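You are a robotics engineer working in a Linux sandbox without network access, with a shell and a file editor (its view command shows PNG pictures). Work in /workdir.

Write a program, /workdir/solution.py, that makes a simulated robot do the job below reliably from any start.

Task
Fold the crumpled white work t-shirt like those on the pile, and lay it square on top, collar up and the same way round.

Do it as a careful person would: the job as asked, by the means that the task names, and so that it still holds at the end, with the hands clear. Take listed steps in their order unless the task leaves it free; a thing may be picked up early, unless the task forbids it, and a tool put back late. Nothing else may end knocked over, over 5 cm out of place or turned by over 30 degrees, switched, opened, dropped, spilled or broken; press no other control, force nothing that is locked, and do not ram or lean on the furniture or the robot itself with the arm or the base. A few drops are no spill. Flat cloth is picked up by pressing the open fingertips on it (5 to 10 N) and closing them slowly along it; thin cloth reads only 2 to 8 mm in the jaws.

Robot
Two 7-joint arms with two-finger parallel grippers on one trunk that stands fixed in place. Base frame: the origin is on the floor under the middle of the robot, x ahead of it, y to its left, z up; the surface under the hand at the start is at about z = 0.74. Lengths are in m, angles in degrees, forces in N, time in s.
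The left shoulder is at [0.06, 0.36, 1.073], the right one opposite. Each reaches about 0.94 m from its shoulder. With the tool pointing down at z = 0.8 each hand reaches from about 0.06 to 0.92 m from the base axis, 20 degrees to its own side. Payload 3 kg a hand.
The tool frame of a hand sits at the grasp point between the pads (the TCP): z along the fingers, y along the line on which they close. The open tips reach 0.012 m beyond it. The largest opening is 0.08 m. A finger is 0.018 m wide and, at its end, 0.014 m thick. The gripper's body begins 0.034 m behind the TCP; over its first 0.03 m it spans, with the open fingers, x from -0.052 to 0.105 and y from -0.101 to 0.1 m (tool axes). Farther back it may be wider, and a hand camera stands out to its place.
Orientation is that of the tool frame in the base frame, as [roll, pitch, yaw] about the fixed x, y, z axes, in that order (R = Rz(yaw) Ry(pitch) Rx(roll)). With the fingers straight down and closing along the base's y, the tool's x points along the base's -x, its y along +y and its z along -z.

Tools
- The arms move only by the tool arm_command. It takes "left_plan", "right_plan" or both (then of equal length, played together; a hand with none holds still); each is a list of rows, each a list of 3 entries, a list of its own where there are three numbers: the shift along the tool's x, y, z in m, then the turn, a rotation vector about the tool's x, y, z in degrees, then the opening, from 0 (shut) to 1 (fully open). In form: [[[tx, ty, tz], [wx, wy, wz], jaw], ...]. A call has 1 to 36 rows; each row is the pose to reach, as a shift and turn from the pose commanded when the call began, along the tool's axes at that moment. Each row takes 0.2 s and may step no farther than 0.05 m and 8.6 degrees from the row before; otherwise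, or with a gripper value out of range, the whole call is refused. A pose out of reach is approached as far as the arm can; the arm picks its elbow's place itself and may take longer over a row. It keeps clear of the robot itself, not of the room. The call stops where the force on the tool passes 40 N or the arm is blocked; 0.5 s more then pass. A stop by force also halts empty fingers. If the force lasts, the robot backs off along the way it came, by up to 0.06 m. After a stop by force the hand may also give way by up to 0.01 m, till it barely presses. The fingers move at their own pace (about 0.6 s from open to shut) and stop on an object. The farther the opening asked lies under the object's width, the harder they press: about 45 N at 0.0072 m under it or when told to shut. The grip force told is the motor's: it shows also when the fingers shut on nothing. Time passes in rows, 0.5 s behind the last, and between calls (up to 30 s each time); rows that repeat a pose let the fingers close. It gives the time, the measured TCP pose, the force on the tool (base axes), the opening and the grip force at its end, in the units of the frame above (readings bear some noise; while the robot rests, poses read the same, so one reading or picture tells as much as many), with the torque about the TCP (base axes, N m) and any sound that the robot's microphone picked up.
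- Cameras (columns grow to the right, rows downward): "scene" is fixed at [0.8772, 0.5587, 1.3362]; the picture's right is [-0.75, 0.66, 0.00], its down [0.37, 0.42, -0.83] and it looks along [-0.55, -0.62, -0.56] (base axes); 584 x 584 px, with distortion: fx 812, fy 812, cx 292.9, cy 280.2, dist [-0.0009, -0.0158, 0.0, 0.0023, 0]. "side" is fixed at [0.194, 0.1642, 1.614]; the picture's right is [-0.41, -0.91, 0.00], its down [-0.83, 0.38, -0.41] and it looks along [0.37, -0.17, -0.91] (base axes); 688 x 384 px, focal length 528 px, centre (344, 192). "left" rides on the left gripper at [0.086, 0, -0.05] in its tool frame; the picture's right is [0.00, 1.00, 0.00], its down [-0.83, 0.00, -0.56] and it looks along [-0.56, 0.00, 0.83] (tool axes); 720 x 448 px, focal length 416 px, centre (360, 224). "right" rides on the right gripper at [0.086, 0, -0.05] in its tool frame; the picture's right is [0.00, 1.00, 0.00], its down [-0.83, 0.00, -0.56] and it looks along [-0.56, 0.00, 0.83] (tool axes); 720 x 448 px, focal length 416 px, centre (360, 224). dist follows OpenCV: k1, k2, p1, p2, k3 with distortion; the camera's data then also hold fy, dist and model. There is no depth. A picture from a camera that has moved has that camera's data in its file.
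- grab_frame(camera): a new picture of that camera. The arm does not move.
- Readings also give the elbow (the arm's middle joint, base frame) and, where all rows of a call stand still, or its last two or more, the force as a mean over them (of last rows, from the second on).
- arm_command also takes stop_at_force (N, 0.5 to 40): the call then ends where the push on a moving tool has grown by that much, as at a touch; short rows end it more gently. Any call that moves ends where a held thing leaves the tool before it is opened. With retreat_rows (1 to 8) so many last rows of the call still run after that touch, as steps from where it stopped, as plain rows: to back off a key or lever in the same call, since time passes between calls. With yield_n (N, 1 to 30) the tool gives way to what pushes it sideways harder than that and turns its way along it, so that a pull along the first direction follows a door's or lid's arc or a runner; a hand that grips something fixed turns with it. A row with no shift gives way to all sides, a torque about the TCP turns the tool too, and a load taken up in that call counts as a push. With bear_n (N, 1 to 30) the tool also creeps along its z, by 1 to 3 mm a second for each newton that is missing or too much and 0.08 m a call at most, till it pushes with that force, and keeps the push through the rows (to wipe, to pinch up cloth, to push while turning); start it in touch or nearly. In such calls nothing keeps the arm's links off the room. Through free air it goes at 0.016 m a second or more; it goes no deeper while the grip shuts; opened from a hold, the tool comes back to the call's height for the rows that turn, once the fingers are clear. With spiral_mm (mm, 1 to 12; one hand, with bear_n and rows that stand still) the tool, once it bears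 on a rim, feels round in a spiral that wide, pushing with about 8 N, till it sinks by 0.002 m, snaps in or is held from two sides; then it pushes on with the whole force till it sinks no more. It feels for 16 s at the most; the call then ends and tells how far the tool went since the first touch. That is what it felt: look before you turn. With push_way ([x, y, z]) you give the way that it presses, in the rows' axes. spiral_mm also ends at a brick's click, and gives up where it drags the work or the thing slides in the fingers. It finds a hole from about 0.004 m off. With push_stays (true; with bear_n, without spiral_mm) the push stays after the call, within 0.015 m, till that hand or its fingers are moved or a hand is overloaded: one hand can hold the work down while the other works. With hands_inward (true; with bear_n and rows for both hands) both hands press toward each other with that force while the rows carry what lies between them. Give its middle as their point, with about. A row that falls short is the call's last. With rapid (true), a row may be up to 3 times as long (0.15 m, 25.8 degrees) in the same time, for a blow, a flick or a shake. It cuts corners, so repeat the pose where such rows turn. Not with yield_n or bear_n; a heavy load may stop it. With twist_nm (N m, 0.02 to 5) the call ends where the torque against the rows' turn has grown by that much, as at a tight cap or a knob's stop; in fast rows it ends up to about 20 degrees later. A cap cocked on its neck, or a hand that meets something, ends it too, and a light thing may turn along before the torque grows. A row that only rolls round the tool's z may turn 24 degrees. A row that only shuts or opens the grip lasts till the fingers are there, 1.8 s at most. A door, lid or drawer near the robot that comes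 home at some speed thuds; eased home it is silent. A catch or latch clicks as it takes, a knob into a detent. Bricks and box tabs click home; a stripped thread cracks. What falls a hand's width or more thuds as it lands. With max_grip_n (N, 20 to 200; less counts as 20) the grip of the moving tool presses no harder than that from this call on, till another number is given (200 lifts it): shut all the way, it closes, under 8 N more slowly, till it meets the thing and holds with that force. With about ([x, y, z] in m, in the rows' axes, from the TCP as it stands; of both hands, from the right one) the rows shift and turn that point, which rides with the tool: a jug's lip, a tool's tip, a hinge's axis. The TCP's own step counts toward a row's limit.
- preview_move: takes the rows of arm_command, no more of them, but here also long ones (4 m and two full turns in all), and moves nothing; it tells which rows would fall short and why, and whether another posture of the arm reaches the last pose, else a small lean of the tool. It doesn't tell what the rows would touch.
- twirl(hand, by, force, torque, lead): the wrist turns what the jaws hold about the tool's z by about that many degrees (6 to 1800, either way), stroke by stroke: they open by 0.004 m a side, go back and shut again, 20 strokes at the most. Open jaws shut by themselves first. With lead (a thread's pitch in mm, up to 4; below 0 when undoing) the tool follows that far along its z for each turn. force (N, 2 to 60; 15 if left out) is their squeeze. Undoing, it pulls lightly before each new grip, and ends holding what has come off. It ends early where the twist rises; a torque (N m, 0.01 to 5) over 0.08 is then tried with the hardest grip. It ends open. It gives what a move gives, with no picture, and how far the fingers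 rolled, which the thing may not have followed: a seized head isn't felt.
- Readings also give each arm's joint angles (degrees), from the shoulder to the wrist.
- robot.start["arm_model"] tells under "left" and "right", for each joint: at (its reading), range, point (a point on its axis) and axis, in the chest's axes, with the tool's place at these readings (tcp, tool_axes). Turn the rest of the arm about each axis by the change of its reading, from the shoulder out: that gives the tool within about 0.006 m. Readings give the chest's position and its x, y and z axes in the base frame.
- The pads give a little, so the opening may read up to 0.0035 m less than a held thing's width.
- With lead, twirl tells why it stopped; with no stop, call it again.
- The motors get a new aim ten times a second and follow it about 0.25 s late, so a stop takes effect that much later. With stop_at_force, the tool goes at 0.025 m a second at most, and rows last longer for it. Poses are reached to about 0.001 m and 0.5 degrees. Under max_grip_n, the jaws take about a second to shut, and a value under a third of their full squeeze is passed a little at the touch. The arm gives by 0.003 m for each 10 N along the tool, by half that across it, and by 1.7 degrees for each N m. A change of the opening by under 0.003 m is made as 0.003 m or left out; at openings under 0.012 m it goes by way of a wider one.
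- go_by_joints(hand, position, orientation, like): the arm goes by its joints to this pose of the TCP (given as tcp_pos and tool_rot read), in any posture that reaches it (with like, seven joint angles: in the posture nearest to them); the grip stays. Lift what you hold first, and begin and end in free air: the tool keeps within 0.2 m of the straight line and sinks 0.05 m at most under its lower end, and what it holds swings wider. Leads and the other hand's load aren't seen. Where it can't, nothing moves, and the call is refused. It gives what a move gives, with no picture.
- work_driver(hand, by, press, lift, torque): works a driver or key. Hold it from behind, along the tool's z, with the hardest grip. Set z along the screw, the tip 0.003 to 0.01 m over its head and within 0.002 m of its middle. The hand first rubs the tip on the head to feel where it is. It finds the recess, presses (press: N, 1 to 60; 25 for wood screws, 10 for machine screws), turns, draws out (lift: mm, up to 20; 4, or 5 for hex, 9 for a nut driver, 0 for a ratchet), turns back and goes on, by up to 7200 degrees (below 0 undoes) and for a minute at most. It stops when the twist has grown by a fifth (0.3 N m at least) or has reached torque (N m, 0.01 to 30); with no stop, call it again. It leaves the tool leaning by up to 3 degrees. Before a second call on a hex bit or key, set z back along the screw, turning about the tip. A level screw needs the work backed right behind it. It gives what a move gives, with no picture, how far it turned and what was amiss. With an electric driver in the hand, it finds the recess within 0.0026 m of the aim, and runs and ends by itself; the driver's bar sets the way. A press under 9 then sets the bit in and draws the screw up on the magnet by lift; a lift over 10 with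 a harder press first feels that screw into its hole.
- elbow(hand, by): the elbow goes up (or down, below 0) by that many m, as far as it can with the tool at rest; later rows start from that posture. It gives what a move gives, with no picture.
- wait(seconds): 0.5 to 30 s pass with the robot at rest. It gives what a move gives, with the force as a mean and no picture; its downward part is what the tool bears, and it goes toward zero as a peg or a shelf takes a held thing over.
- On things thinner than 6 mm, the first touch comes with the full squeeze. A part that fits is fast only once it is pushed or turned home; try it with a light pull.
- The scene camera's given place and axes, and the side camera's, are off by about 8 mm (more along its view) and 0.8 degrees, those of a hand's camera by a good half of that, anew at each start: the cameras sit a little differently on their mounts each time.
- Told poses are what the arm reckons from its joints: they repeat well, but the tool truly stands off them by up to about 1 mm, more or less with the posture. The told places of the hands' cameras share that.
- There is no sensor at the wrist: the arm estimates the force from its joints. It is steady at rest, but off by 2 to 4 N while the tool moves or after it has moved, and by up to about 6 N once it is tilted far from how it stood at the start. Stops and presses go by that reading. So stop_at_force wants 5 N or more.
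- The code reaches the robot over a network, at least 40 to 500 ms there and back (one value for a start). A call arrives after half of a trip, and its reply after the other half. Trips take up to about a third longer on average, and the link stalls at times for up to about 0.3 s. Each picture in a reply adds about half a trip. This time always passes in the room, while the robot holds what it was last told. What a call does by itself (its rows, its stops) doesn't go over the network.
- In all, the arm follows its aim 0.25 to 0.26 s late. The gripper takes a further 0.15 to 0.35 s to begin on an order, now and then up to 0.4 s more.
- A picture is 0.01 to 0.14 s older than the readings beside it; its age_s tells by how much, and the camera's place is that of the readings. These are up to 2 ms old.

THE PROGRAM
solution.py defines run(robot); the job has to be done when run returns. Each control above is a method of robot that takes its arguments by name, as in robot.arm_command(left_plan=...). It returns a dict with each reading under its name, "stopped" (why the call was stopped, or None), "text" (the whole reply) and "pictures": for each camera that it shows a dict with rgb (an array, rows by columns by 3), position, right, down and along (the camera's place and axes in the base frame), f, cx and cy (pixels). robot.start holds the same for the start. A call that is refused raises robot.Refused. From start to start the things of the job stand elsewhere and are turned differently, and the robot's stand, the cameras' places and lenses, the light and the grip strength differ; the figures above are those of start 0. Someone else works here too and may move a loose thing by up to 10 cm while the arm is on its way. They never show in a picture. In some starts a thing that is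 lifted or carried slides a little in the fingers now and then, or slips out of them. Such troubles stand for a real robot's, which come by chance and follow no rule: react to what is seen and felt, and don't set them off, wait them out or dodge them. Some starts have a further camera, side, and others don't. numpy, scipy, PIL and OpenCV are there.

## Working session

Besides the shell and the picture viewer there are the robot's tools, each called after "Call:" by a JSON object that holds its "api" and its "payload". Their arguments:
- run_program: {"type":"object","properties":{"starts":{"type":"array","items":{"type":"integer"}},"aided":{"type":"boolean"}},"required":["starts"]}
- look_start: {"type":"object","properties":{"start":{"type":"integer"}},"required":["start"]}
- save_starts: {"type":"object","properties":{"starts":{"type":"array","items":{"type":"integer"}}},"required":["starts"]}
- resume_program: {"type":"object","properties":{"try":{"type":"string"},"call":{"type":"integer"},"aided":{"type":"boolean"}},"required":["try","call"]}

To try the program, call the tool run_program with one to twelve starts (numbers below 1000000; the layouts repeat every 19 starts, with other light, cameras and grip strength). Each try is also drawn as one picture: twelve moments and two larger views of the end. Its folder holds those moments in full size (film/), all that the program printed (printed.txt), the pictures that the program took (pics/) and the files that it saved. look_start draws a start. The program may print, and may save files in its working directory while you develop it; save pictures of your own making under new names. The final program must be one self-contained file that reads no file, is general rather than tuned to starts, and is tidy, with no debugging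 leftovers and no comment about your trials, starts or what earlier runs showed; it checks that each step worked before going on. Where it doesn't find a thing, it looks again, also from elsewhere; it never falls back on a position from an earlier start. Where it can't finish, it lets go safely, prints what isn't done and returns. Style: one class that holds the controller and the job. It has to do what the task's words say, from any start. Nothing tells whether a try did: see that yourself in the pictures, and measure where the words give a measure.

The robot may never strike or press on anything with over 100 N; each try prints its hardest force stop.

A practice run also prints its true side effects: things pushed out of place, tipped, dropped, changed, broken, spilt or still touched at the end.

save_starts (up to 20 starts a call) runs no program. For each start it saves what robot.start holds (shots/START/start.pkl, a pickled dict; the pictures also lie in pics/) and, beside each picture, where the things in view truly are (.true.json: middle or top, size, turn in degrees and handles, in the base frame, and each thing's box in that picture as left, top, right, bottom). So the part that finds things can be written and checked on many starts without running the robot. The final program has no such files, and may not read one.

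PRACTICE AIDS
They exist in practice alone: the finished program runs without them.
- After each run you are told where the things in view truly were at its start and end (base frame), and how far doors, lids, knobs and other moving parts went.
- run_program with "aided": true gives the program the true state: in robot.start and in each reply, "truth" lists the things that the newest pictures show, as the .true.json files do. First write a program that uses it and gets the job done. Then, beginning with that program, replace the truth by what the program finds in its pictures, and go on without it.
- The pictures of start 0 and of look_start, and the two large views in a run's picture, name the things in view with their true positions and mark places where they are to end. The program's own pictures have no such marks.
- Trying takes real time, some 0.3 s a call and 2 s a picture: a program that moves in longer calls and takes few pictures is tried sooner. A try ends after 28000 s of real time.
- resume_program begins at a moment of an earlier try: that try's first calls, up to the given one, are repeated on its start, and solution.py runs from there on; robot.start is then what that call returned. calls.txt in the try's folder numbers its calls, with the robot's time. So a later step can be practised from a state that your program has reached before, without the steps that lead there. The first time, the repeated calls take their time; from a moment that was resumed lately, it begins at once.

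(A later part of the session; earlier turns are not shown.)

View /workdir/v/all_side.jpg

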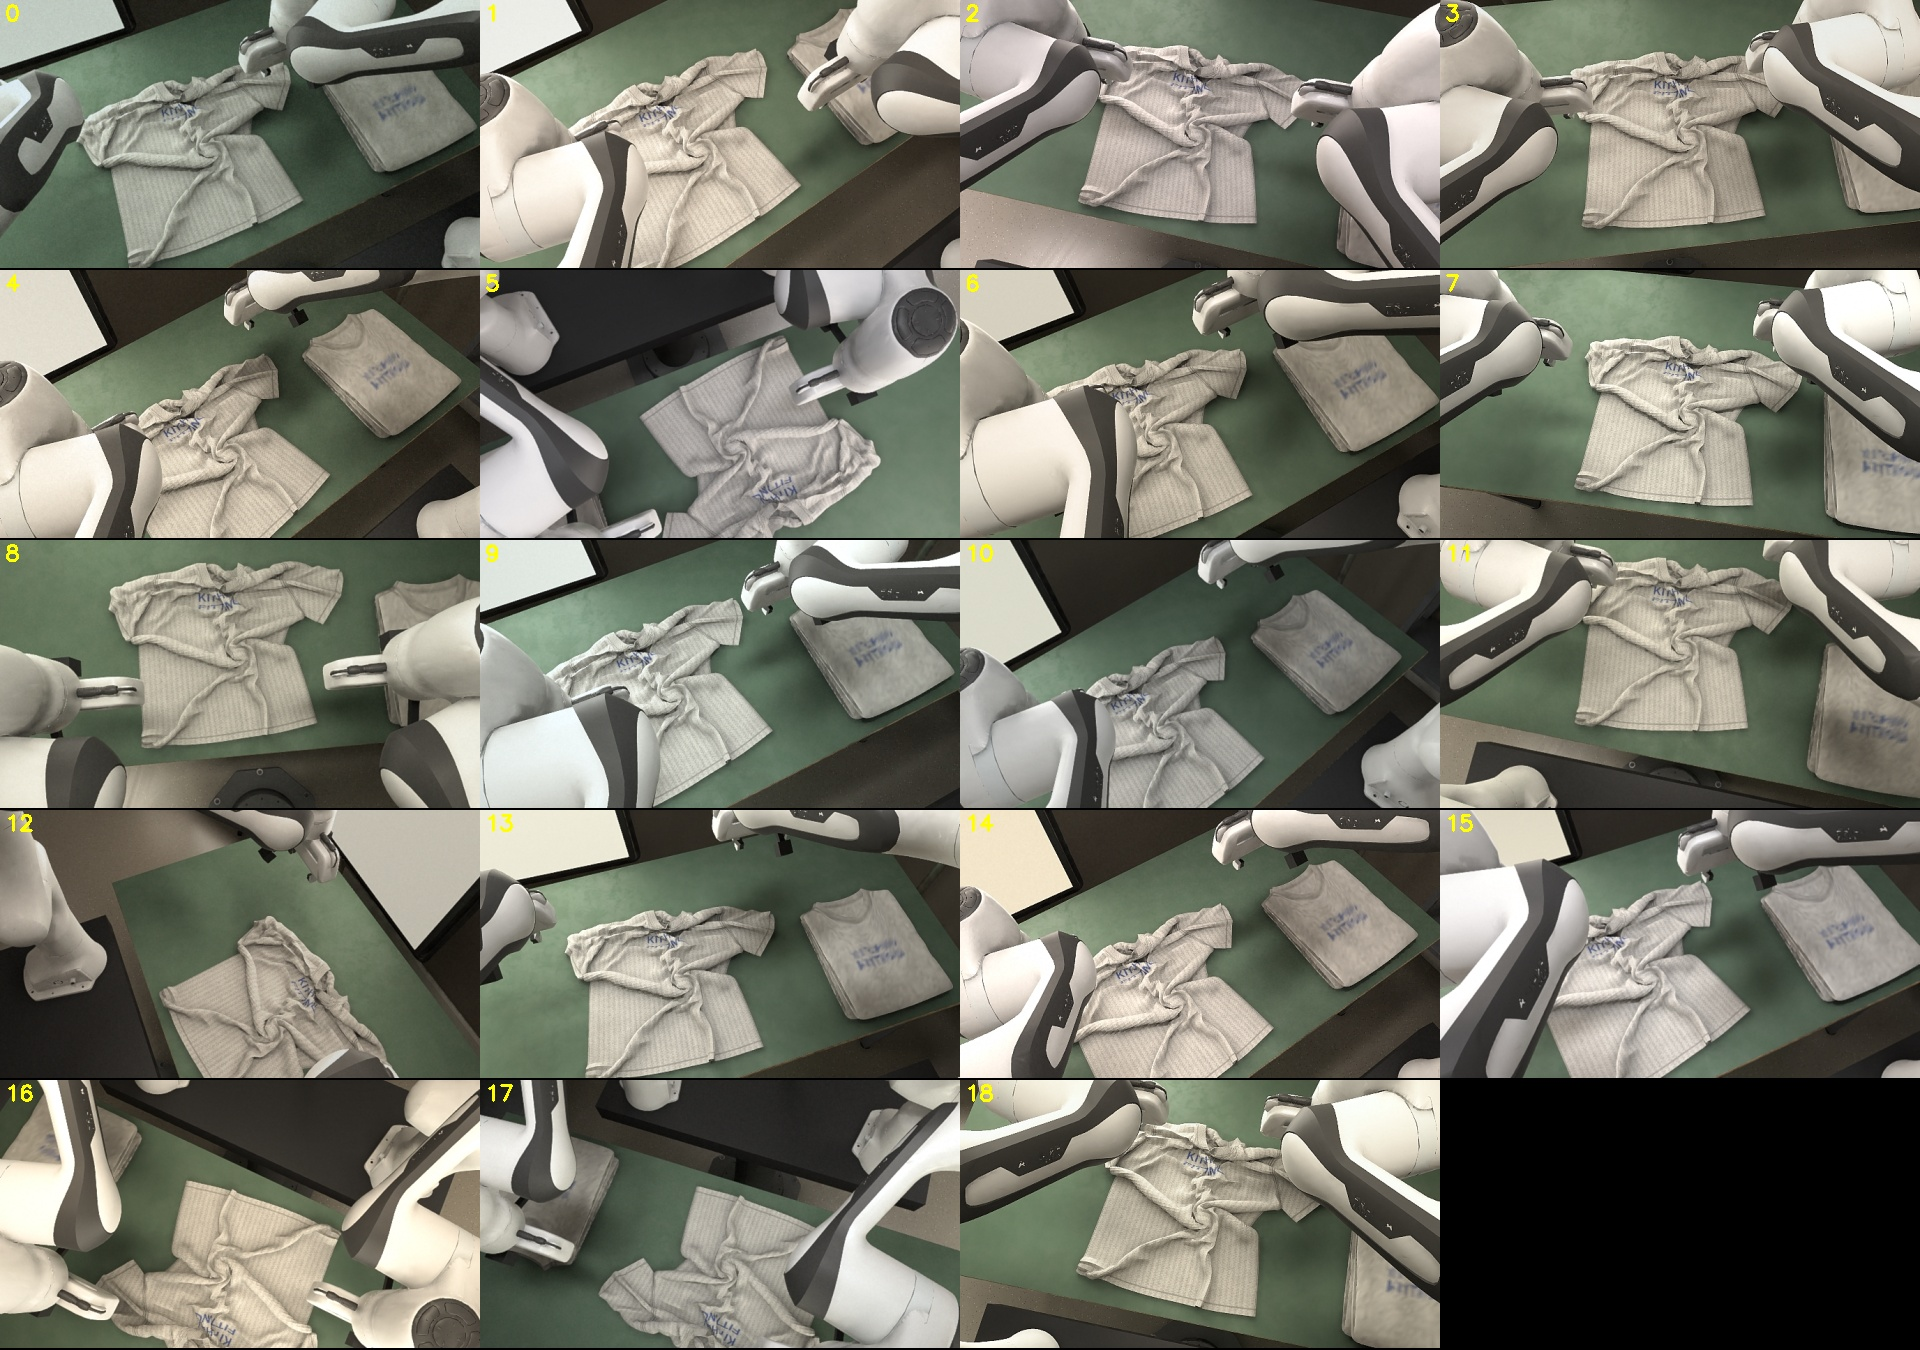

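View /workdir/v/all_scene.jpg

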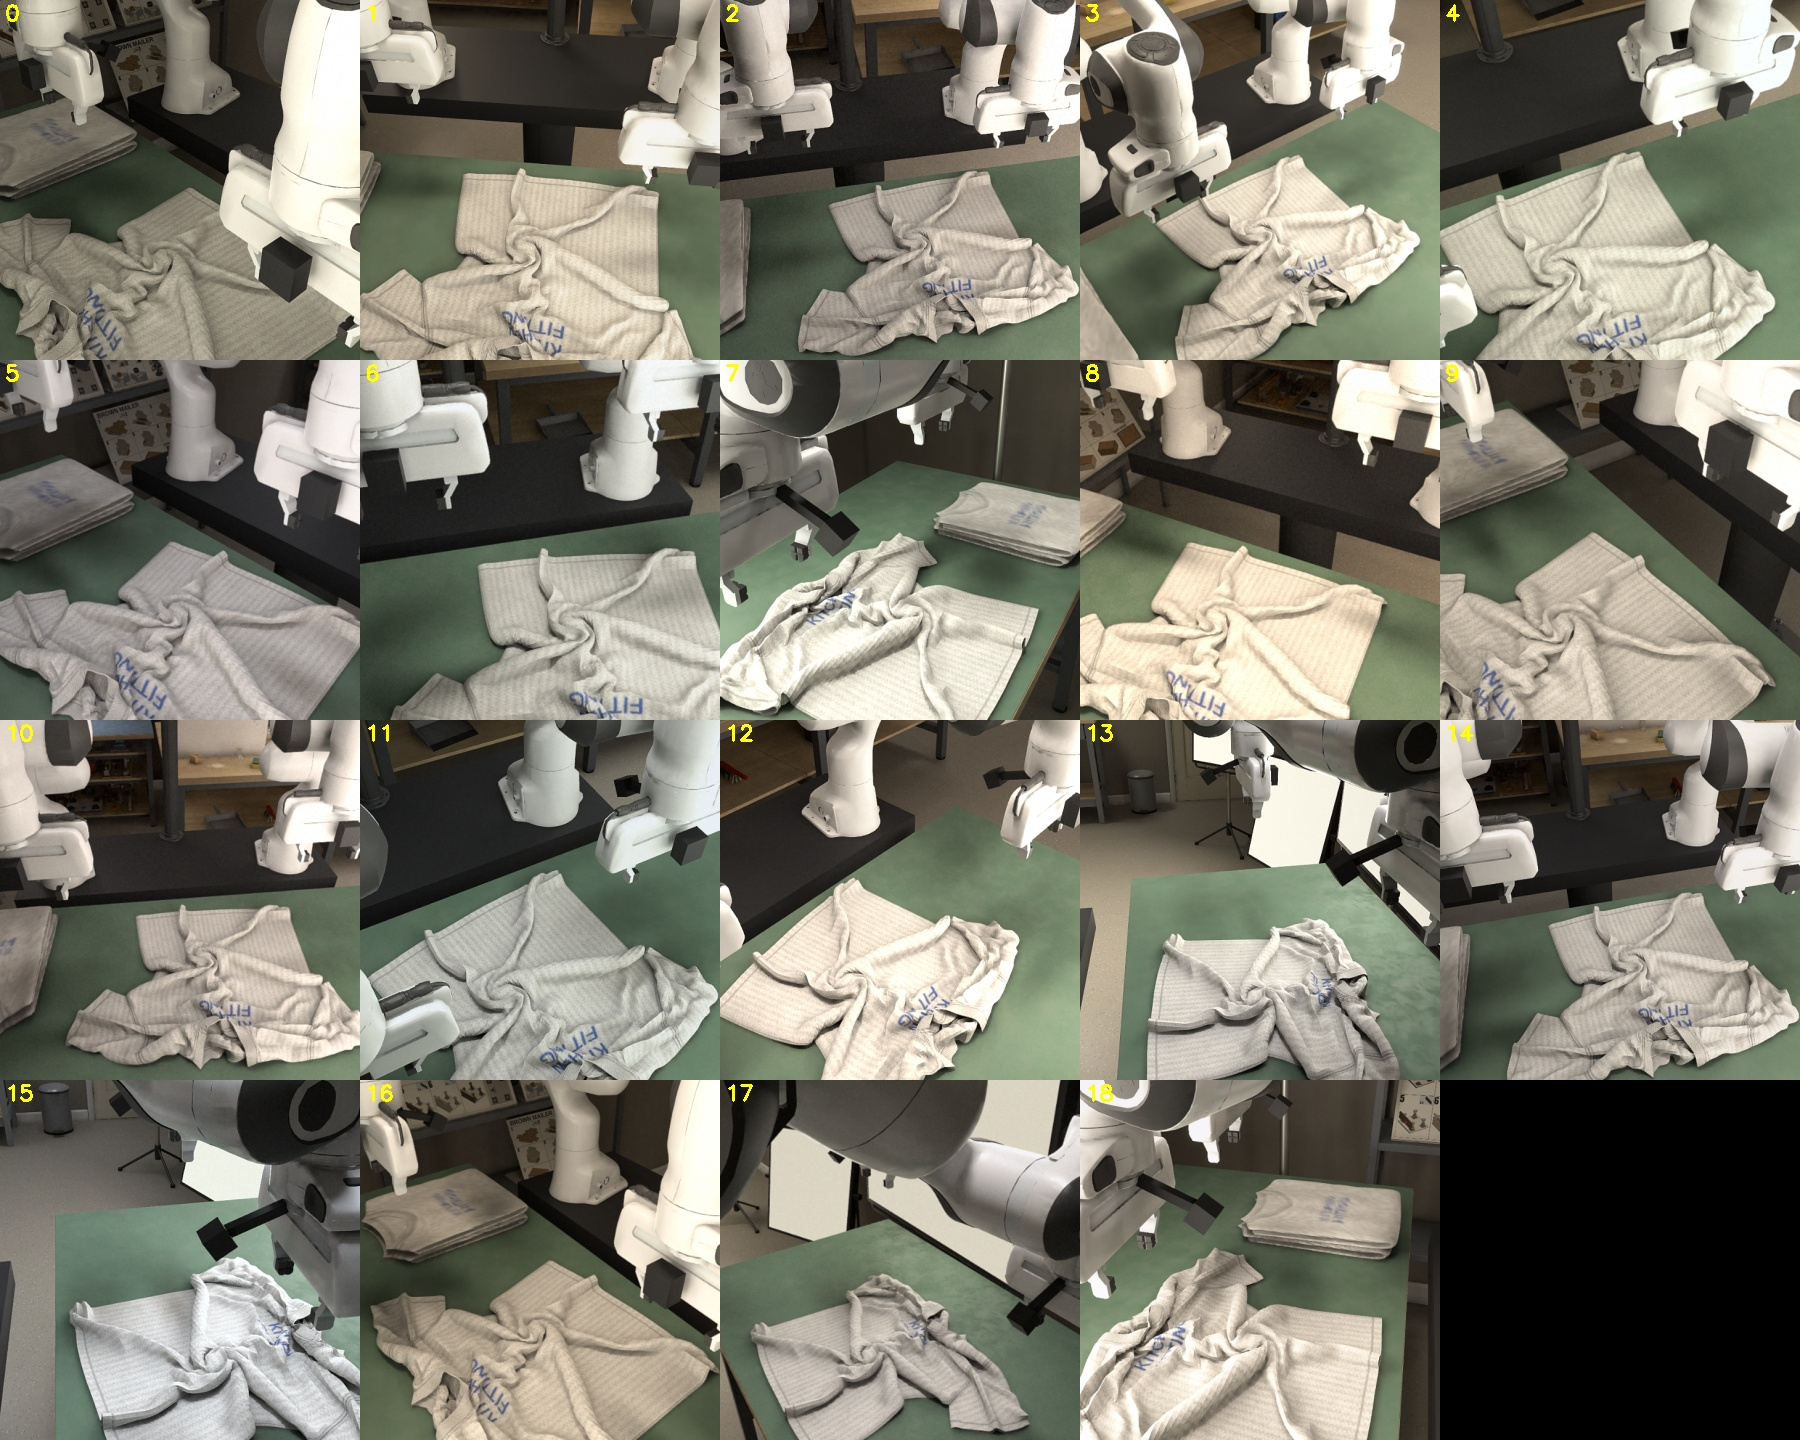

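```bash
cd /workdir; which gcc g++ cc clang rustc; python3 -m pip list 2>/dev/null | head -40
cat > tools.py <<'E'
import numpy as np, cv2, json, pickle
def project(p,P):
    d=P-np.asarray(p['position']); z=d@np.asarray(p['along']); 
    x=d@np.asarray(p['right'])/z; y=d@np.asarray(p['down'])/z
    if 'dist' in p and p['dist'] is not None:
        k1,k2,p1,p2,k3=p['dist']; r2=x*x+y*y; r2=np.minimum(r2,1.0); k=1+k1*r2+k2*r2**2+k3*r2**3
        x,y=x*k+2*p1*x*y+p2*(r2+2*x*x), y*k+p1*(r2+2*y*y)+2*p2*x*y
    u=p['cx']+p['f']*x; v=p['cy']+p.get('fy',p['f'])*y
    u=np.where(z>0.01,u,-1e4)
    return u,v
def ortho(p,z=0.74,x0=0.1,x1=1.2,y0=-0.9,y1=0.9,res=0.002,grid=True):
    xs=np.arange(x1,x0,-res); ys=np.arange(y1,y0,-res)
    X,Y=np.meshgrid(xs,ys,indexing='ij'); P=np.stack([X,Y,np.full_like(X,z)],-1)
    u,v=project(p,P)
    im=cv2.remap(np.ascontiguousarray(p['rgb'][...,::-1]),u.astype(np.float32),v.astype(np.float32),cv2.INTER_LINEAR)
    if grid: drawgrid(im,x0,x1,y0,y1,res)
    return im
def drawgrid(im,x0,x1,y0,y1,res):
    ov=im.copy()
    for x in np.arange(np.ceil(x0*10)/10,x1,0.1):
        r=int(round((x1-x)/res)); cv2.line(ov,(0,r),(im.shape[1],r),(0,255,255),1); cv2.putText(im,f'{x:.1f}',(2,r-2),0,0.4,(0,255,255),1)
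    for y in np.arange(np.ceil(y0*10)/10,y1,0.1):
        c=int(round((y1-y)/res)); cv2.line(ov,(c,0),(c,im.shape[0]),(0,255,255),1); cv2.putText(im,f'{y:.1f}',(c+2,12),0,0.4,(0,255,255),1)
    im[:]=cv2.addWeighted(im,0.75,ov,0.25,0)
def load(path):
    p=json.load(open(path[:-4]+'.json')); p['rgb']=cv2.imread(path)[...,::-1].copy(); return p
def tile(ims,cols):
    H=max(i.shape[0] for i in ims); W=max(i.shape[1] for i in ims); out=[]
    for i in ims:
        c=np.zeros((H,W,3),np.uint8); c[:i.shape[0],:i.shape[1]]=i; out.append(c)
    while len(out)%cols: out.append(np.zeros_like(out[0]))
    return np.vstack([np.hstack(out[r:r+cols]) for r in range(0,len(out),cols)])
E
python3 - <<'E'
from tools import *
ims=[]
for i in (13,12,10,8):
    s=pickle.load(open(f'shots/{i}/start.pkl','rb'))
    ims.append(ortho(s['pictures']['side']))
cv2.imwrite('v/o.jpg',tile(ims,2))
E
```

```text
which: no gcc in (/usr/local/sbin:/usr/local/bin:/usr/sbin:/usr/bin:/sbin:/bin)
which: no g++ in (/usr/local/sbin:/usr/local/bin:/usr/sbin:/usr/bin:/sbin:/bin)
which: no cc in (/usr/local/sbin:/usr/local/bin:/usr/sbin:/usr/bin:/sbin:/bin)
which: no clang in (/usr/local/sbin:/usr/local/bin:/usr/sbin:/usr/bin:/sbin:/bin)
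which: no rustc in (/usr/local/sbin:/usr/local/bin:/usr/sbin:/usr/bin:/sbin:/bin)
```

View /workdir/v/o.jpg

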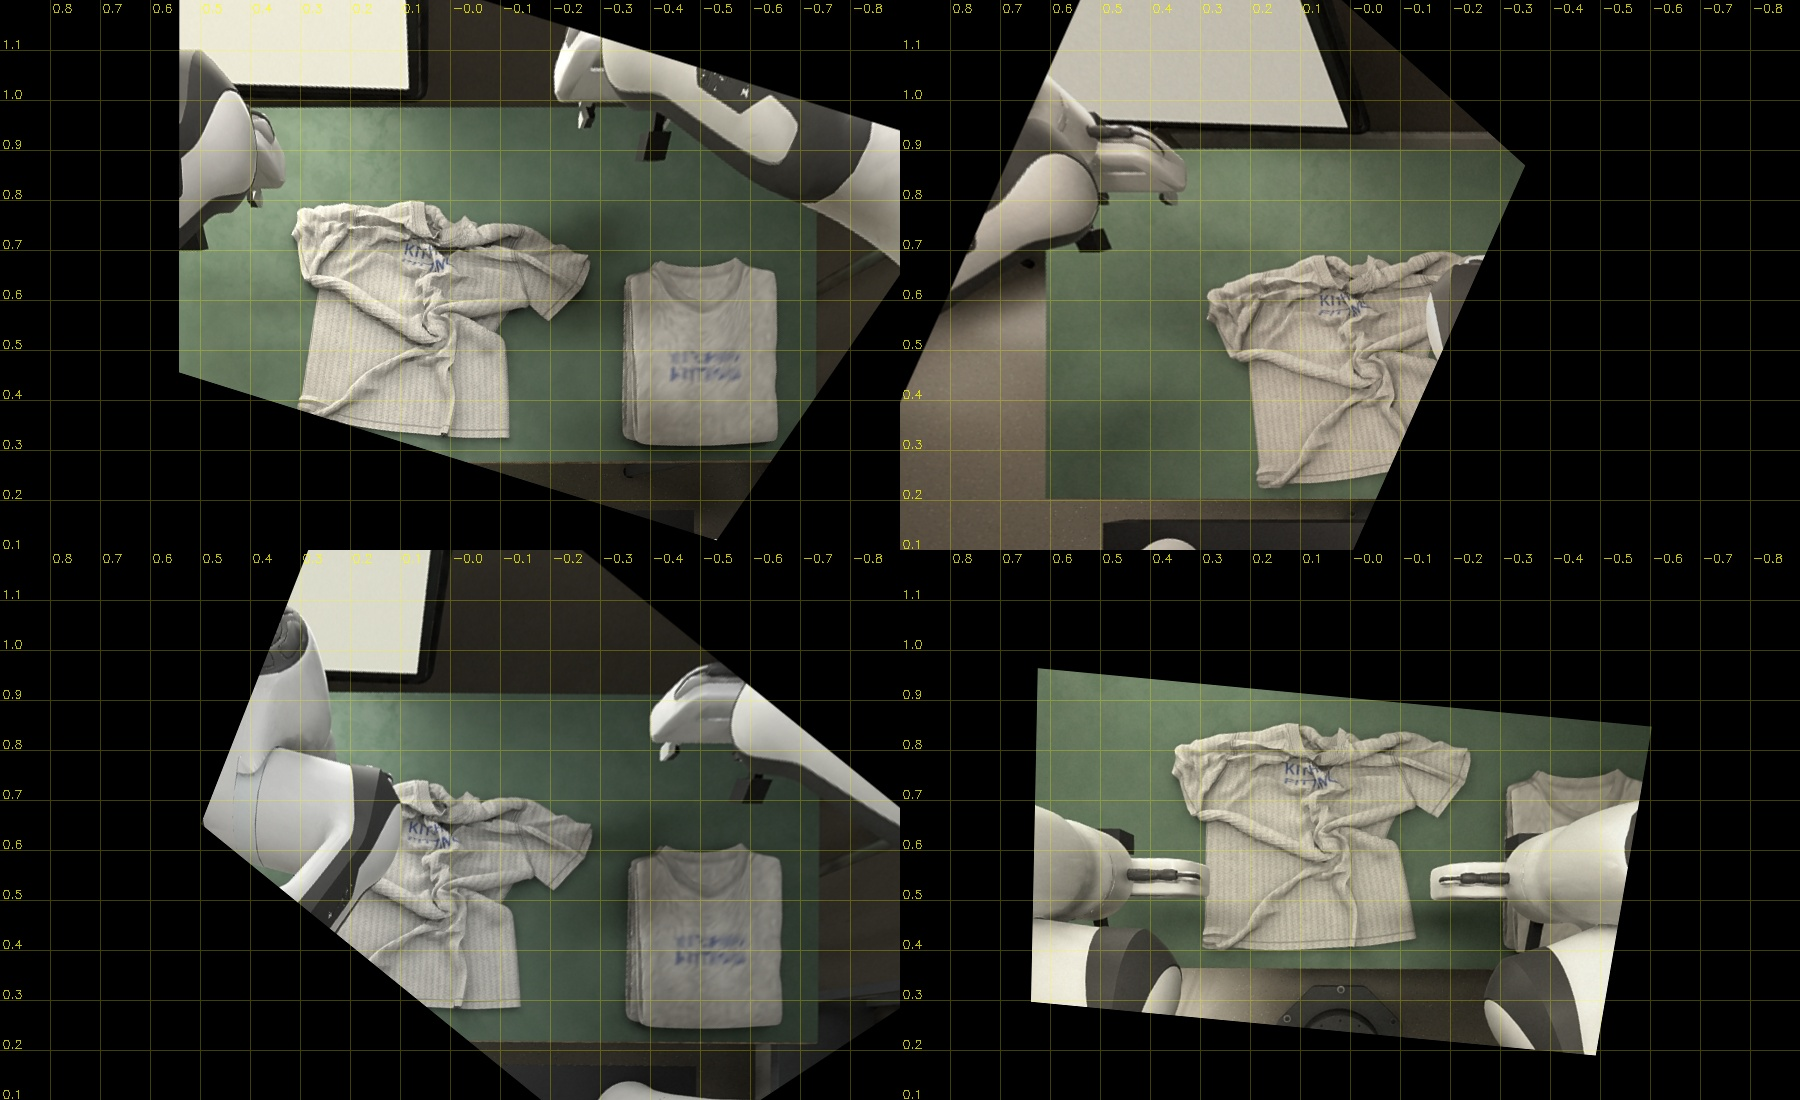

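```bash
cd /workdir; cat > kin.py <<'E'
import numpy as np, pickle
from scipy.spatial.transform import Rotation as Rot
from scipy.optimize import least_squares
S=pickle.load(open('/workdir/shots/0/start.pkl','rb'))
M=S['arm_model']; CH=np.array([0,0,1.073])
def fk(hand,q):
    m=M[hand]; R=np.eye(3); t=np.zeros(3); pts=[]
    for i in range(7):
        a=np.array(m['axis'][i]); a/=np.linalg.norm(a); p=np.array(m['point'][i])
        pts.append(R@p+t+CH)
        Ri=Rot.from_rotvec(a*np.radians(q[i]-m['at'][i])).as_matrix()
        t=t+R@(p-Ri@p); R=R@Ri
    return R@np.array(m['tcp'])+t+CH, R@np.array(m['tool_axes']).T, pts
def ik(hand,pos,R,q0=None):
    m=M[hand]; q0=np.array(m['at'] if q0 is None else q0,float); rg=np.array(m['range'])
    def f(q):
        p,Rq,_=fk(hand,q); return np.r_[p-pos,0.3*Rot.from_matrix(Rq@R.T).as_rotvec(),1e-5*(q-q0)]
    r=least_squares(f,np.clip(q0,rg[:,0]+.1,rg[:,1]-.1),bounds=(rg[:,0],rg[:,1]))
    return r.x,np.linalg.norm(r.fun[:6])
DOWN=np.diag([-1.,1,-1])
def ori(yaw=0,pitch=0,roll=0):
    # pitch>0: fingertips point along the hand's forward way
    return Rot.from_euler('ZYX',[yaw,-pitch,roll],degrees=True).as_matrix()@DOWN
if __name__=='__main__':
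    for z in (0.75,0.85,1.0,1.15,1.3,1.4,1.5):
        row=[]
        for pitch in (-34,-15,0,15,30,45,60,90):
            lo,hi=0.3,1.1
            for _ in range(8):
                mid=(lo+hi)/2
                q,e=ik('left',np.array([0.06+mid,0.36,z]),ori(0,pitch))
                if e<0.001: lo=mid
                else: hi=mid
            row.append(f'{pitch}:{lo:.3f}')
        print(z,row)
E
python3 kin.py
```

```text
0.75 ['-34:0.669', '-15:0.744', '0:0.797', '15:0.844', '30:0.875', '45:0.888', '60:0.300', '90:0.300']
0.85 ['-34:0.675', '-15:0.750', '0:0.806', '15:0.856', '30:0.894', '45:0.913', '60:0.300', '90:0.300']
1.0 ['-34:0.663', '-15:0.734', '0:0.794', '15:0.850', '30:0.897', '45:0.928', '60:0.941', '90:0.300']
1.15 ['-34:0.613', '-15:0.684', '0:0.750', '15:0.812', '30:0.866', '45:0.909', '60:0.934', '90:0.300']
1.3 ['-34:0.519', '-15:0.594', '0:0.663', '15:0.734', '30:0.800', '45:0.856', '60:0.897', '90:0.406']
1.4 ['-34:0.425', '-15:0.497', '0:0.572', '15:0.653', '30:0.731', '45:0.800', '60:0.850', '90:0.884']
1.5 ['-34:0.300', '-15:0.341', '0:0.428', '15:0.531', '30:0.628', '45:0.716', '60:0.781', '90:0.841']
```

```bash
cd /workdir; cat > base.py <<'E'
import time
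import numpy as np
import cv2
from scipy.spatial.transform import Rotation as Rot, Slerp

HANDS = ("left", "right")
DOWN = Rot.from_matrix(np.diag([-1.0, 1.0, -1.0]))
TABLE = 0.74


def ori(yaw=0.0, pitch=0.0, roll=0.0):
    return Rot.from_euler("ZYX", [yaw, -pitch, roll], degrees=True) * DOWN


class Base:
    def __init__(self, robot):
        self.robot = robot
        self.state = robot.start
        self.aim = {}
        self.jaw = {h: min(1.0, self.state[h + "_grip_width"] / 0.08) for h in HANDS}
        for h in HANDS:
            if self.jaw[h] < 0.15: self.jaw[h] = 0.0
        self.t0 = time.time()
        self.sync()

    def sync(self, hands=HANDS):
        for h in hands:
            self.aim[h] = (np.array(self.state[h + "_tcp_pos"], float),
                           Rot.from_euler("xyz", self.state[h + "_tool_rot"], degrees=True))

    def log(self, tag):
        s = self.state
        print(f"[{s['time']:.1f} real {time.time()-self.t0:.0f}] {tag} stop={s['stopped']}",
              *[f"| {h[0]} p={s[h+'_tcp_pos']} F={s[h+'_wrist_force']} w={s[h+'_grip_width']} g={s[h+'_grasp_force']}" for h in HANDS], flush=True)

    def play(self, rows, tag="", **opt):
        """rows: hand -> list of (pos, rot, jaw) in the base frame"""
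        n = len(next(iter(rows.values())))
        for i in range(0, n, 36):
            plans = {}
            for h, r in rows.items():
                p0, r0 = self.aim[h]
                inv = r0.inv()
                plans[h + "_plan"] = [[inv.apply(p - p0).tolist(), np.degrees((inv * q).as_rotvec()).tolist(), float(j)]
                                      for p, q, j in r[i:i + 36]]
            self.state = self.robot.arm_command(**plans, **opt)
            for h, r in rows.items():
                p, q, j = r[i:i + 36][-1]
                self.aim[h] = (np.array(p, float), q)
                self.jaw[h] = j
                if self.state["stopped"] or "bear_n" in opt or np.linalg.norm(p - self.state[h + "_tcp_pos"]) > 0.006:
                    self.sync([h])
            self.log(tag)
            if self.state["stopped"]:
                return False
        return True

    def rows(self, legs, step=0.04, turn=8.0):
        """legs: list of dicts hand -> (pos, rot or None, jaw or None), optional 'step', 'n'"""
        hands = [h for h in HANDS if any(h in leg for leg in legs)]
        at = {h: (*self.aim[h], self.jaw[h]) for h in hands}
        out = {h: [] for h in hands}
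        for leg in legs:
            to = {}
            for h in hands:
                g = tuple(leg.get(h, ())) + (None,) * 3
                to[h] = tuple(a if b is None else b for a, b in zip(at[h], g))
                to[h] = (np.array(to[h][0], float),) + to[h][1:]
            n = leg.get("n", 1)
            for h in hands:
                n = max(n, int(np.ceil(np.linalg.norm(to[h][0] - at[h][0]) / leg.get("step", step) - 1e-6)),
                        int(np.ceil(np.degrees((at[h][1].inv() * to[h][1]).magnitude()) / leg.get("turn", turn) - 1e-6)))
            for h in hands:
                (p0, r0, j0), (p1, r1, j1) = at[h], to[h]
                w = (r0.inv() * r1).as_rotvec()
                for k in range(1, n + 1):
                    s = k / n
                    out[h].append((p0 + s * (p1 - p0), r0 * Rot.from_rotvec(s * w), j0 + s * (j1 - j0)))
            at = to
        return out

    def go(self, *legs, step=0.04, turn=8.0, tag="", **opt):
        return self.play(self.rows(legs, step, turn), tag=tag, **opt)

    def snap(self, *cams):
        out = {}
        for c in cams:
            r = self.robot.grab_frame(camera=c)
            out[c] = r["pictures"][c]
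            if "truth" in r:
                for t in r["truth"]:
                    if "work" in t["name"]: print("   truth", c, {k: v for k, v in t.items() if k not in ("box", "name")}, flush=True)
        return out
E
cat > exp.py <<'E'

def run(robot):
    b = Base(robot)
    print(robot.start.get("truth"))
    b.go({"left": ([0.55, 0.33, 1.25], ori(0, -25)), "right": ([0.55, -0.25, 1.25], ori(0, -25))}, tag="survey")
    print(b.state.keys(), list(b.state["pictures"]))
    print(b.state["text"])
    b.snap("left", "right", "side")
    L = np.array([0.372, 0.335]); R = np.array([0.35, -0.03])
    b.go({"left": ([*L, 0.765], ori(), 0.55), "right": ([*R, 0.765], ori(), 0.55)}, tag="above")
    b.go({"left": (), "right": (), "n": 6}, bear_n=7, tag="bear")
    print(b.state["text"])
    b.go({"left": (None, None, 0), "right": (None, None, 0), "n": 8}, {"n": 2}, bear_n=7, tag="pinch")
    print(b.state["text"])
    b.snap("left", "right")
    b.go({"left": ([*L, 0.80],), "right": ([*R, 0.80],)}, step=0.02, tag="lift")
    b.snap("left", "scene")
    b.go({"left": ([0.52, 0.22, 1.1],), "right": ([0.52, -0.20, 1.1],)},
         {"left": ([0.55, 0.22, 1.45], ori(0, 20)), "right": ([0.55, -0.22, 1.45], ori(0, 20))}, tag="lift")
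    b.snap("scene", "side")
    b.go({"left": ([0.3, 0.22, 1.45],), "right": ([0.3, -0.22, 1.45],)}, tag="back")
    b.go({"left": ([0.3, 0.22, 1.35],), "right": ([0.3, -0.22, 1.35],)},
         {"left": ([0.86, 0.22, 0.80],), "right": ([0.86, -0.22, 0.80],)},
         {"left": ([0.87, 0.22, 0.76],), "right": ([0.87, -0.22, 0.76],)}, tag="lay")
    b.go({"left": (None, None, 0.6), "right": (None, None, 0.6)}, {"n": 2},
         {"left": ([0.87, 0.22, 0.86],), "right": ([0.87, -0.22, 0.86],)}, tag="release")
    b.go({"left": ([0.55, 0.33, 1.25], ori(0, -25), 1), "right": ([0.55, -0.25, 1.25], ori(0, -25), 1)}, tag="survey")
    b.snap("left", "right", "side")
E
cat base.py exp.py > solution.py
```

```text
(no output)
```

Call:
{"api": "run_program", "payload": {"starts": [0], "aided": true}}

```text
start 0: the program ran to its end; ended at 42 s after 22 calls; force stops 0; side effects: none; picture: runs/002_start0/film.png
truly, at the start (base frame, m): white work t-shirt middle [0.578, 0.126, 0.752], its own corners (two of the hem, then the upper outer ends) [[0.347, 0.364, 0.742], [0.322, -0.059, 0.742], [0.681, -0.191, 0.757], [0.73, 0.374, 0.741]], the middle of its top edge [0.73, 0.104, 0.745], 55% lying open; folded white t-shirt middle [0.469, -0.394, 0.769], turned -89.0 degrees; folded white t-shirt middle [0.486, -0.389, 0.749], turned -91.0 degrees
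truly, at the end (base frame, m): white work t-shirt middle [0.584, 0.017, 0.747], its own corners (two of the hem, then the upper outer ends) [[0.821, 0.216, 0.748], [0.85, -0.238, 0.756], [0.369, -0.217, 0.76], [0.408, 0.317, 0.761]], the middle of its top edge [0.351, 0.034, 0.742], 76% lying open
56, 'neck': [0.73, 0.104, 0.745]}
[25.7 real 267] lift stop=None | l p=[0.5492, 0.2162, 1.4479] F=[-0.7, -1.2, -0.4] w=0.0047 g=6.8 | r p=[0.5497, -0.2159, 1.4485] F=[-1.8, 1.9, -2.4] w=0.0032 g=44.5
   truth scene {'centre': [0.568, 0.014, 1.125], 'corners': [[0.501, 0.22, 1.428], [0.535, -0.231, 1.421], [0.641, -0.232, 0.919], [0.626, 0.27, 0.926]], 'top_z': 1.452, 'own_corners': [[0.502, 0.215, 1.417], [0.535, -0.231, 1.421], [0.581, -0.251, 0.909], [0.568, 0.261, 0.937]], 'lies_open': 0.14, 'neck': [0.564, 0.035, 0.818]}
   truth side {'centre': [0.569, 0.014, 1.125], 'corners': [[0.501, 0.22, 1.427], [0.525, -0.221, 1.438], [0.626, -0.229, 0.913], [0.627, 0.265, 0.916]], 'top_z': 1.452, 'own_corners': [[0.503, 0.215, 1.417], [0.535, -0.231, 1.421], [0.554, -0.217, 0.907], [0.558, 0.237, 0.936]], 'lies_open': 0.13, 'neck': [0.57, 0.035, 0.817]}
[28.5 real 308] back stop=None | l p=[0.3001, 0.217, 1.4473] F=[0.1, -0.8, -0.1] w=0.0047 g=7.2 | r p=[0.3001, -0.2155, 1.4483] F=[0.1, 1.2, -1.8] w=0.0032 g=45.0
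[34.2 real 400] lay stop=None | l p=[0.8701, 0.2197, 0.7606] F=[-0.4, -2.1, 4.8] w=0.0048 g=7.1 | r p=[0.8689, -0.2212, 0.7608] F=[0.1, 1.8, 2.2] w=0.0032 g=45.1
[37.8 real 448] release stop=None | l p=[0.8691, 0.2195, 0.8581] F=[-0.3, 0.5, 0.8] w=0.0481 g=0.0 | r p=[0.8689, -0.221, 0.8598] F=[-1.1, 0.6, -1.4] w=0.0484 g=0.0
[41.2 real 453] survey stop=None | l p=[0.5495, 0.3278, 1.2481] F=[0.3, -1.6, 1.5] w=0.08 g=0.2 | r p=[0.5494, -0.2474, 1.2495] F=[0.7, -0.3, -0.4] w=0.08 g=0.1
   truth left {'centre': [0.584, 0.017, 0.747], 'corners': [[0.415, 0.331, 0.745], [0.38, -0.247, 0.754], [0.885, -0.227, 0.746], [0.876, 0.216, 0.747]], 'top_z': 0.788, 'own_corners': [[0.821, 0.216, 0.748], [0.85, -0.238, 0.756], [0.369, -0.217, 0.76], [0.408, 0.317, 0.761]], 'lies_open': 0.76, 'neck': [0.351, 0.034, 0.742]}
   truth right {'centre': [0.584, 0.017, 0.747], 'corners': [[0.415, 0.331, 0.745], [0.38, -0.247, 0.754], [0.885, -0.227, 0.746], [0.876, 0.216, 0.747]], 'top_z': 0.788, 'own_corners': [[0.821, 0.216, 0.748], [0.85, -0.238, 0.756], [0.369, -0.217, 0.76], [0.408, 0.317, 0.761]], 'lies_open': 0.76, 'neck': [0.351, 0.034, 0.742]}
   truth side {'centre': [0.584, 0.017, 0.747], 'corners': [[0.415, 0.331, 0.745], [0.38, -0.247, 0.754], [0.885, -0.227, 0.746], [0.876, 0.216, 0.747]], 'top_z': 0.788, 'own_corners': [[0.821, 0.216, 0.748], [0.85, -0.238, 0.756], [0.369, -0.217, 0.76], [0.408, 0.317, 0.761]], 'lies_open': 0.76, 'neck': [0.351, 0.034, 0.742]}
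```

```bash
cd /workdir; ls -R runs/002_start0 | head -80; cat runs/002_start0/calls.txt | cut -c1-200; cut -c1-260 runs/002_start0/printed.txt | grep -v truth | head -90
```

```text
runs/002_start0:
calls.txt
film
film.png
pics
printed.txt
solution.py

runs/002_start0/film:
00_0s.png
01_8s.png
02_8s.png
03_18s.png
04_21s.png
05_21s.png
06_26s.png
07_26s.png
08_34s.png
09_41s.png
10_41s.png
11_42s.png

runs/002_start0/pics:
000_left.json
000_left.png
000_right.json
000_right.png
000_scene.json
000_scene.png
000_side.json
000_side.png
002_left.json
002_left.png
003_right.json
003_right.png
004_side.json
004_side.png
010_left.json
010_left.png
011_right.json
011_right.png
013_left.json
013_left.png
014_scene.json
014_scene.png
016_scene.json
016_scene.png
017_side.json
017_side.png
024_left.json
024_left.png
025_right.json
025_right.png
026_side.json
026_side.png
1 2.4 s arm_command
2 2.6 s grab_frame
3 3.2 s grab_frame
4 3.5 s grab_frame
5 8.0 s arm_command
6 10.0 s arm_command
7 17.9 s arm_command
8 18.1 s grab_frame
9 18.5 s grab_frame
10 20.4 s arm_command
11 20.6 s grab_frame
12 21.0 s grab_frame
13 25.7 s arm_command
14 25.9 s grab_frame
15 26.2 s grab_frame
16 28.5 s arm_command
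17 34.2 s arm_command
18 37.8 s arm_command
19 41.2 s arm_command
20 41.4 s grab_frame
21 41.8 s grab_frame
22 42.1 s grab_frame
[{'name': 'white work t-shirt', 'centre': [0.578, 0.126, 0.752], 'corners': [[0.322, -0.059, 0.742], [0.678, -0.199, 0.742], [0.743, 0.37, 0.749], [0.347, 0.364, 0.742]], 'top_z': 0.794, 'own_corners': [[0.347, 0.364, 0.742], [0.322, -0.059, 0.742], [0.681, -0
[2.4 real 3] survey stop=None | l p=[0.5498, 0.3299, 1.2505] F=[0.7, -1.4, 2.1] w=0.08 g=0.1 | r p=[0.5499, -0.2504, 1.2494] F=[0.7, 0.9, -1.7] w=0.08 g=0.1
dict_keys(['stopped', 'text', 'time', 'left_tcp_pos', 'left_tool_rot', 'left_wrist_force', 'left_moment', 'left_grip_width', 'left_grasp_force', 'left_joint angles', 'left_elbow', 'right_tcp_pos', 'right_tool_rot', 'right_wrist_force', 'right_moment', 'right_g
time: 2.4
left_tcp_pos: [0.5498, 0.3299, 1.2505]
left_tool_rot: [179.9, -24.6, -179.9]
left_wrist_force: [0.7, -1.4, 2.1]
left_moment: [0.0, 0.0, 0.09]
left_grip_width: 0.08
left_grasp_force: 0.1
left_joint angles: [-0.7, 6.2, 4.0, 81.6, 1.0, 116.8, 3.7]
left_elbow: [0.1758, 0.3561, 1.3781]
right_tcp_pos: [0.5499, -0.2504, 1.2494]
right_tool_rot: [179.8, -24.8, 180.0]
right_wrist_force: [0.7, 0.9, -1.7]
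right_moment: [-0.39, 0.3, 0.05]
right_grip_width: 0.08
right_grasp_force: 0.1
right_joint angles: [12.1, 8.2, -2.0, 79.2, 5.3, 116.9, 11.5]
right_elbow: [0.185, -0.3362, 1.3739]
left joints allow a turn about the tool's z of: [210.0, -110.0]
right joints allow a turn about the tool's z of: [110.0, -220.0]
chest position: [0.0001, 0.0, 1.073]
chest axes: [[1.0, -0.0001, 0.0], [0.0001, 1.0, 0.0], [0.0, 0.0, 1.0]]
[8.0 real 20] above stop=None | l p=[0.3721, 0.3344, 0.7651] F=[0.3, 0.7, 2.3] w=0.043 g=0.0 | r p=[0.3498, -0.03, 0.7654] F=[0.4, -0.6, -0.9] w=0.043 g=0.0
[10.0 real 39] bear stop=None | l p=[0.372, 0.3345, 0.7602] F=[-0.1, 0.7, 2.1] w=0.043 g=0.1 | r p=[0.3504, -0.0298, 0.7545] F=[-0.2, -0.8, 5.7] w=0.0429 g=0.0
time: 10.0
left_tcp_pos: [0.372, 0.3345, 0.7602]
left_tool_rot: [-179.8, 0.0, -179.9]
left_wrist_force: [-0.1, 0.7, 2.1]
left_mean force: [0.35, 0.45, 2.35]
left_moment: [-0.12, -0.06, 0.16]
left_grip_width: 0.043
left_grasp_force: 0.1
left_joint angles: [3.6, 15.6, -0.3, 167.6, -4.7, -3.2, 8.0]
left_elbow: [0.2241, 0.3499, 1.355]
right_tcp_pos: [0.3504, -0.0298, 0.7545]
right_tool_rot: [179.8, 0.0, -179.9]
right_wrist_force: [-0.2, -0.8, 5.7]
right_mean force: [0.33, -0.26, 2.25]
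right_moment: [-0.07, 0.05, -0.03]
right_grip_width: 0.0429
right_grasp_force: 0.0
right_joint angles: [40.3, 24.7, 5.7, 145.7, -13.1, 9.9, 58.3]
right_elbow: [0.212, -0.22, 1.3259]
left joints allow a turn about the tool's z of: [270.0, -170.0]
right joints allow a turn about the tool's z of: [120.0, -310.0]
chest position: [-0.0, 0.0001, 1.073]
chest axes: [[1.0, 0.0, 0.0], [0.0, 1.0, 0.0], [0.0, 0.0, 1.0]]
[17.9 real 143] pinch stop=None | l p=[0.3724, 0.3345, 0.7551] F=[-0.5, -0.6, 5.2] w=0.0048 g=7.3 | r p=[0.3503, -0.0294, 0.7544] F=[-1.0, -0.4, 8.0] w=0.0051 g=5.2
time: 17.9
left_tcp_pos: [0.3724, 0.3345, 0.7551]
left_tool_rot: [-179.7, 0.0, -179.9]
left_wrist_force: [-0.5, -0.6, 5.2]
left_mean force: [-0.61, -0.53, 6.36]
left_moment: [0.08, 0.05, 0.11]
left_grip_width: 0.0048
left_grasp_force: 7.3
left_joint angles: [3.5, 17.0, -0.3, 167.1, -4.7, -4.2, 7.9]
left_elbow: [0.2308, 0.3499, 1.351]
right_tcp_pos: [0.3503, -0.0294, 0.7544]
right_tool_rot: [179.6, 0.0, -179.9]
right_wrist_force: [-1.0, -0.4, 8.0]
right_mean force: [0.12, -0.12, 6.92]
right_moment: [-0.21, 0.05, 0.04]
right_grip_width: 0.0051
right_grasp_force: 5.2
right_joint angles: [40.2, 24.8, 5.8, 145.7, -13.0, 9.5, 58.1]
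right_elbow: [0.2129, -0.2202, 1.3249]
left joints allow a turn about the tool's z of: [270.0, -170.0]
right joints allow a turn about the tool's z of: [120.0, -310.0]
chest position: [-0.0001, 0.0, 1.073]
chest axes: [[1.0, 0.0, 0.0001], [0.0, 1.0, 0.0001], [-0.0001, -0.0001, 1.0]]
[20.4 real 181] lift stop=None | l p=[0.3712, 0.3351, 0.7983] F=[-0.3, -1.3, 0.4] w=0.0047 g=6.8 | r p=[0.3499, -0.0303, 0.7976] F=[0.1, 1.2, -1.2] w=0.0032 g=45.2
[25.7 real 267] lift stop=None | l p=[0.5492, 0.2162, 1.4479] F=[-0.7, -1.2, -0.4] w=0.0047 g=6.8 | r p=[0.5497, -0.2159, 1.4485] F=[-1.8, 1.9, -2.4] w=0.0032 g=44.5
[28.5 real 308] back stop=None | l p=[0.3001, 0.217, 1.4473] F=[0.1, -0.8, -0.1] w=0.0047 g=7.2 | r p=[0.3001, -0.2155, 1.4483] F=[0.1, 1.2, -1.8] w=0.0032 g=45.0
[34.2 real 400] lay stop=None | l p=[0.8701, 0.2197, 0.7606] F=[-0.4, -2.1, 4.8] w=0.0048 g=7.1 | r p=[0.8689, -0.2212, 0.7608] F=[0.1, 1.8, 2.2] w=0.0032 g=45.1
[37.8 real 448] release stop=None | l p=[0.8691, 0.2195, 0.8581] F=[-0.3, 0.5, 0.8] w=0.0481 g=0.0 | r p=[0.8689, -0.221, 0.8598] F=[-1.1, 0.6, -1.4] w=0.0484 g=0.0
[41.2 real 453] survey stop=None | l p=[0.5495, 0.3278, 1.2481] F=[0.3, -1.6, 1.5] w=0.08 g=0.2 | r p=[0.5494, -0.2474, 1.2495] F=[0.7, -0.3, -0.4] w=0.08 g=0.1
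```

View /workdir/runs/002_start0/film.png

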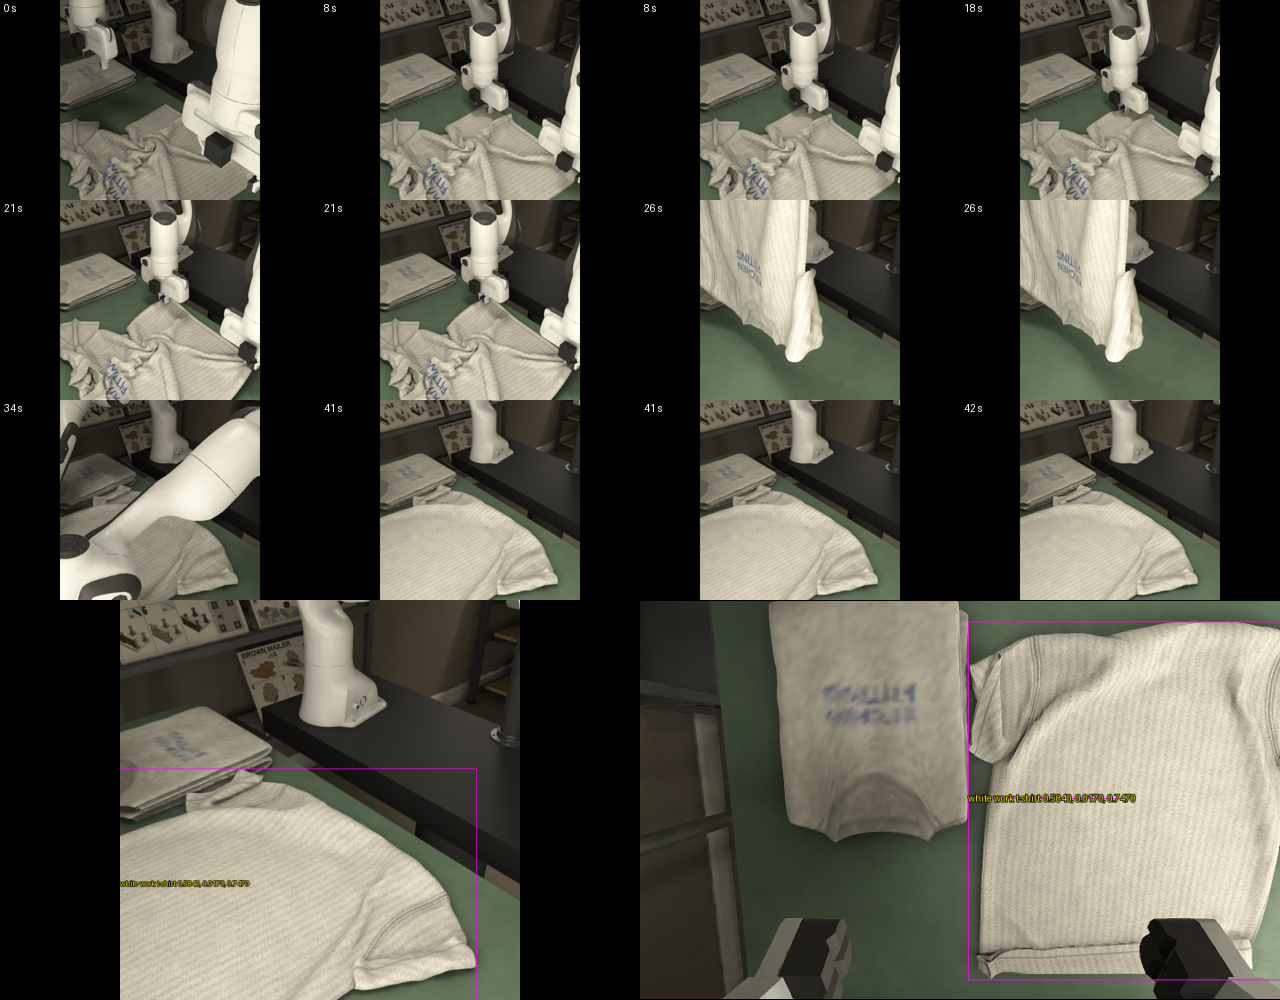

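```bash
cd /workdir; cat > vo.py <<'E'
import sys,glob,os
from tools import *
# usage: vo.py run cols res id id ...
run=glob.glob(f'runs/{sys.argv[1]}*')[0]; cols=int(sys.argv[2]); res=float(sys.argv[3]); ims=[]
for a in sys.argv[4:]:
    raw=a.startswith('r'); a=a.lstrip('r')
    f=sorted(glob.glob(f'{run}/pics/{int(a):03d}_*.png'))[0]; p=load(f)
    im=p['rgb'][...,::-1].copy() if raw else ortho(p,0.743,0.15,1.1,-0.75,0.65,res)
    cv2.putText(im,os.path.basename(f),(30,35),0,0.6,(0,0,255),2); ims.append(im)
cv2.imwrite('v/o.jpg',tile(ims,cols),[1,88])
E
python3 vo.py 002 2 0.0018 2 3 24 25
```

```text
(no output)
```

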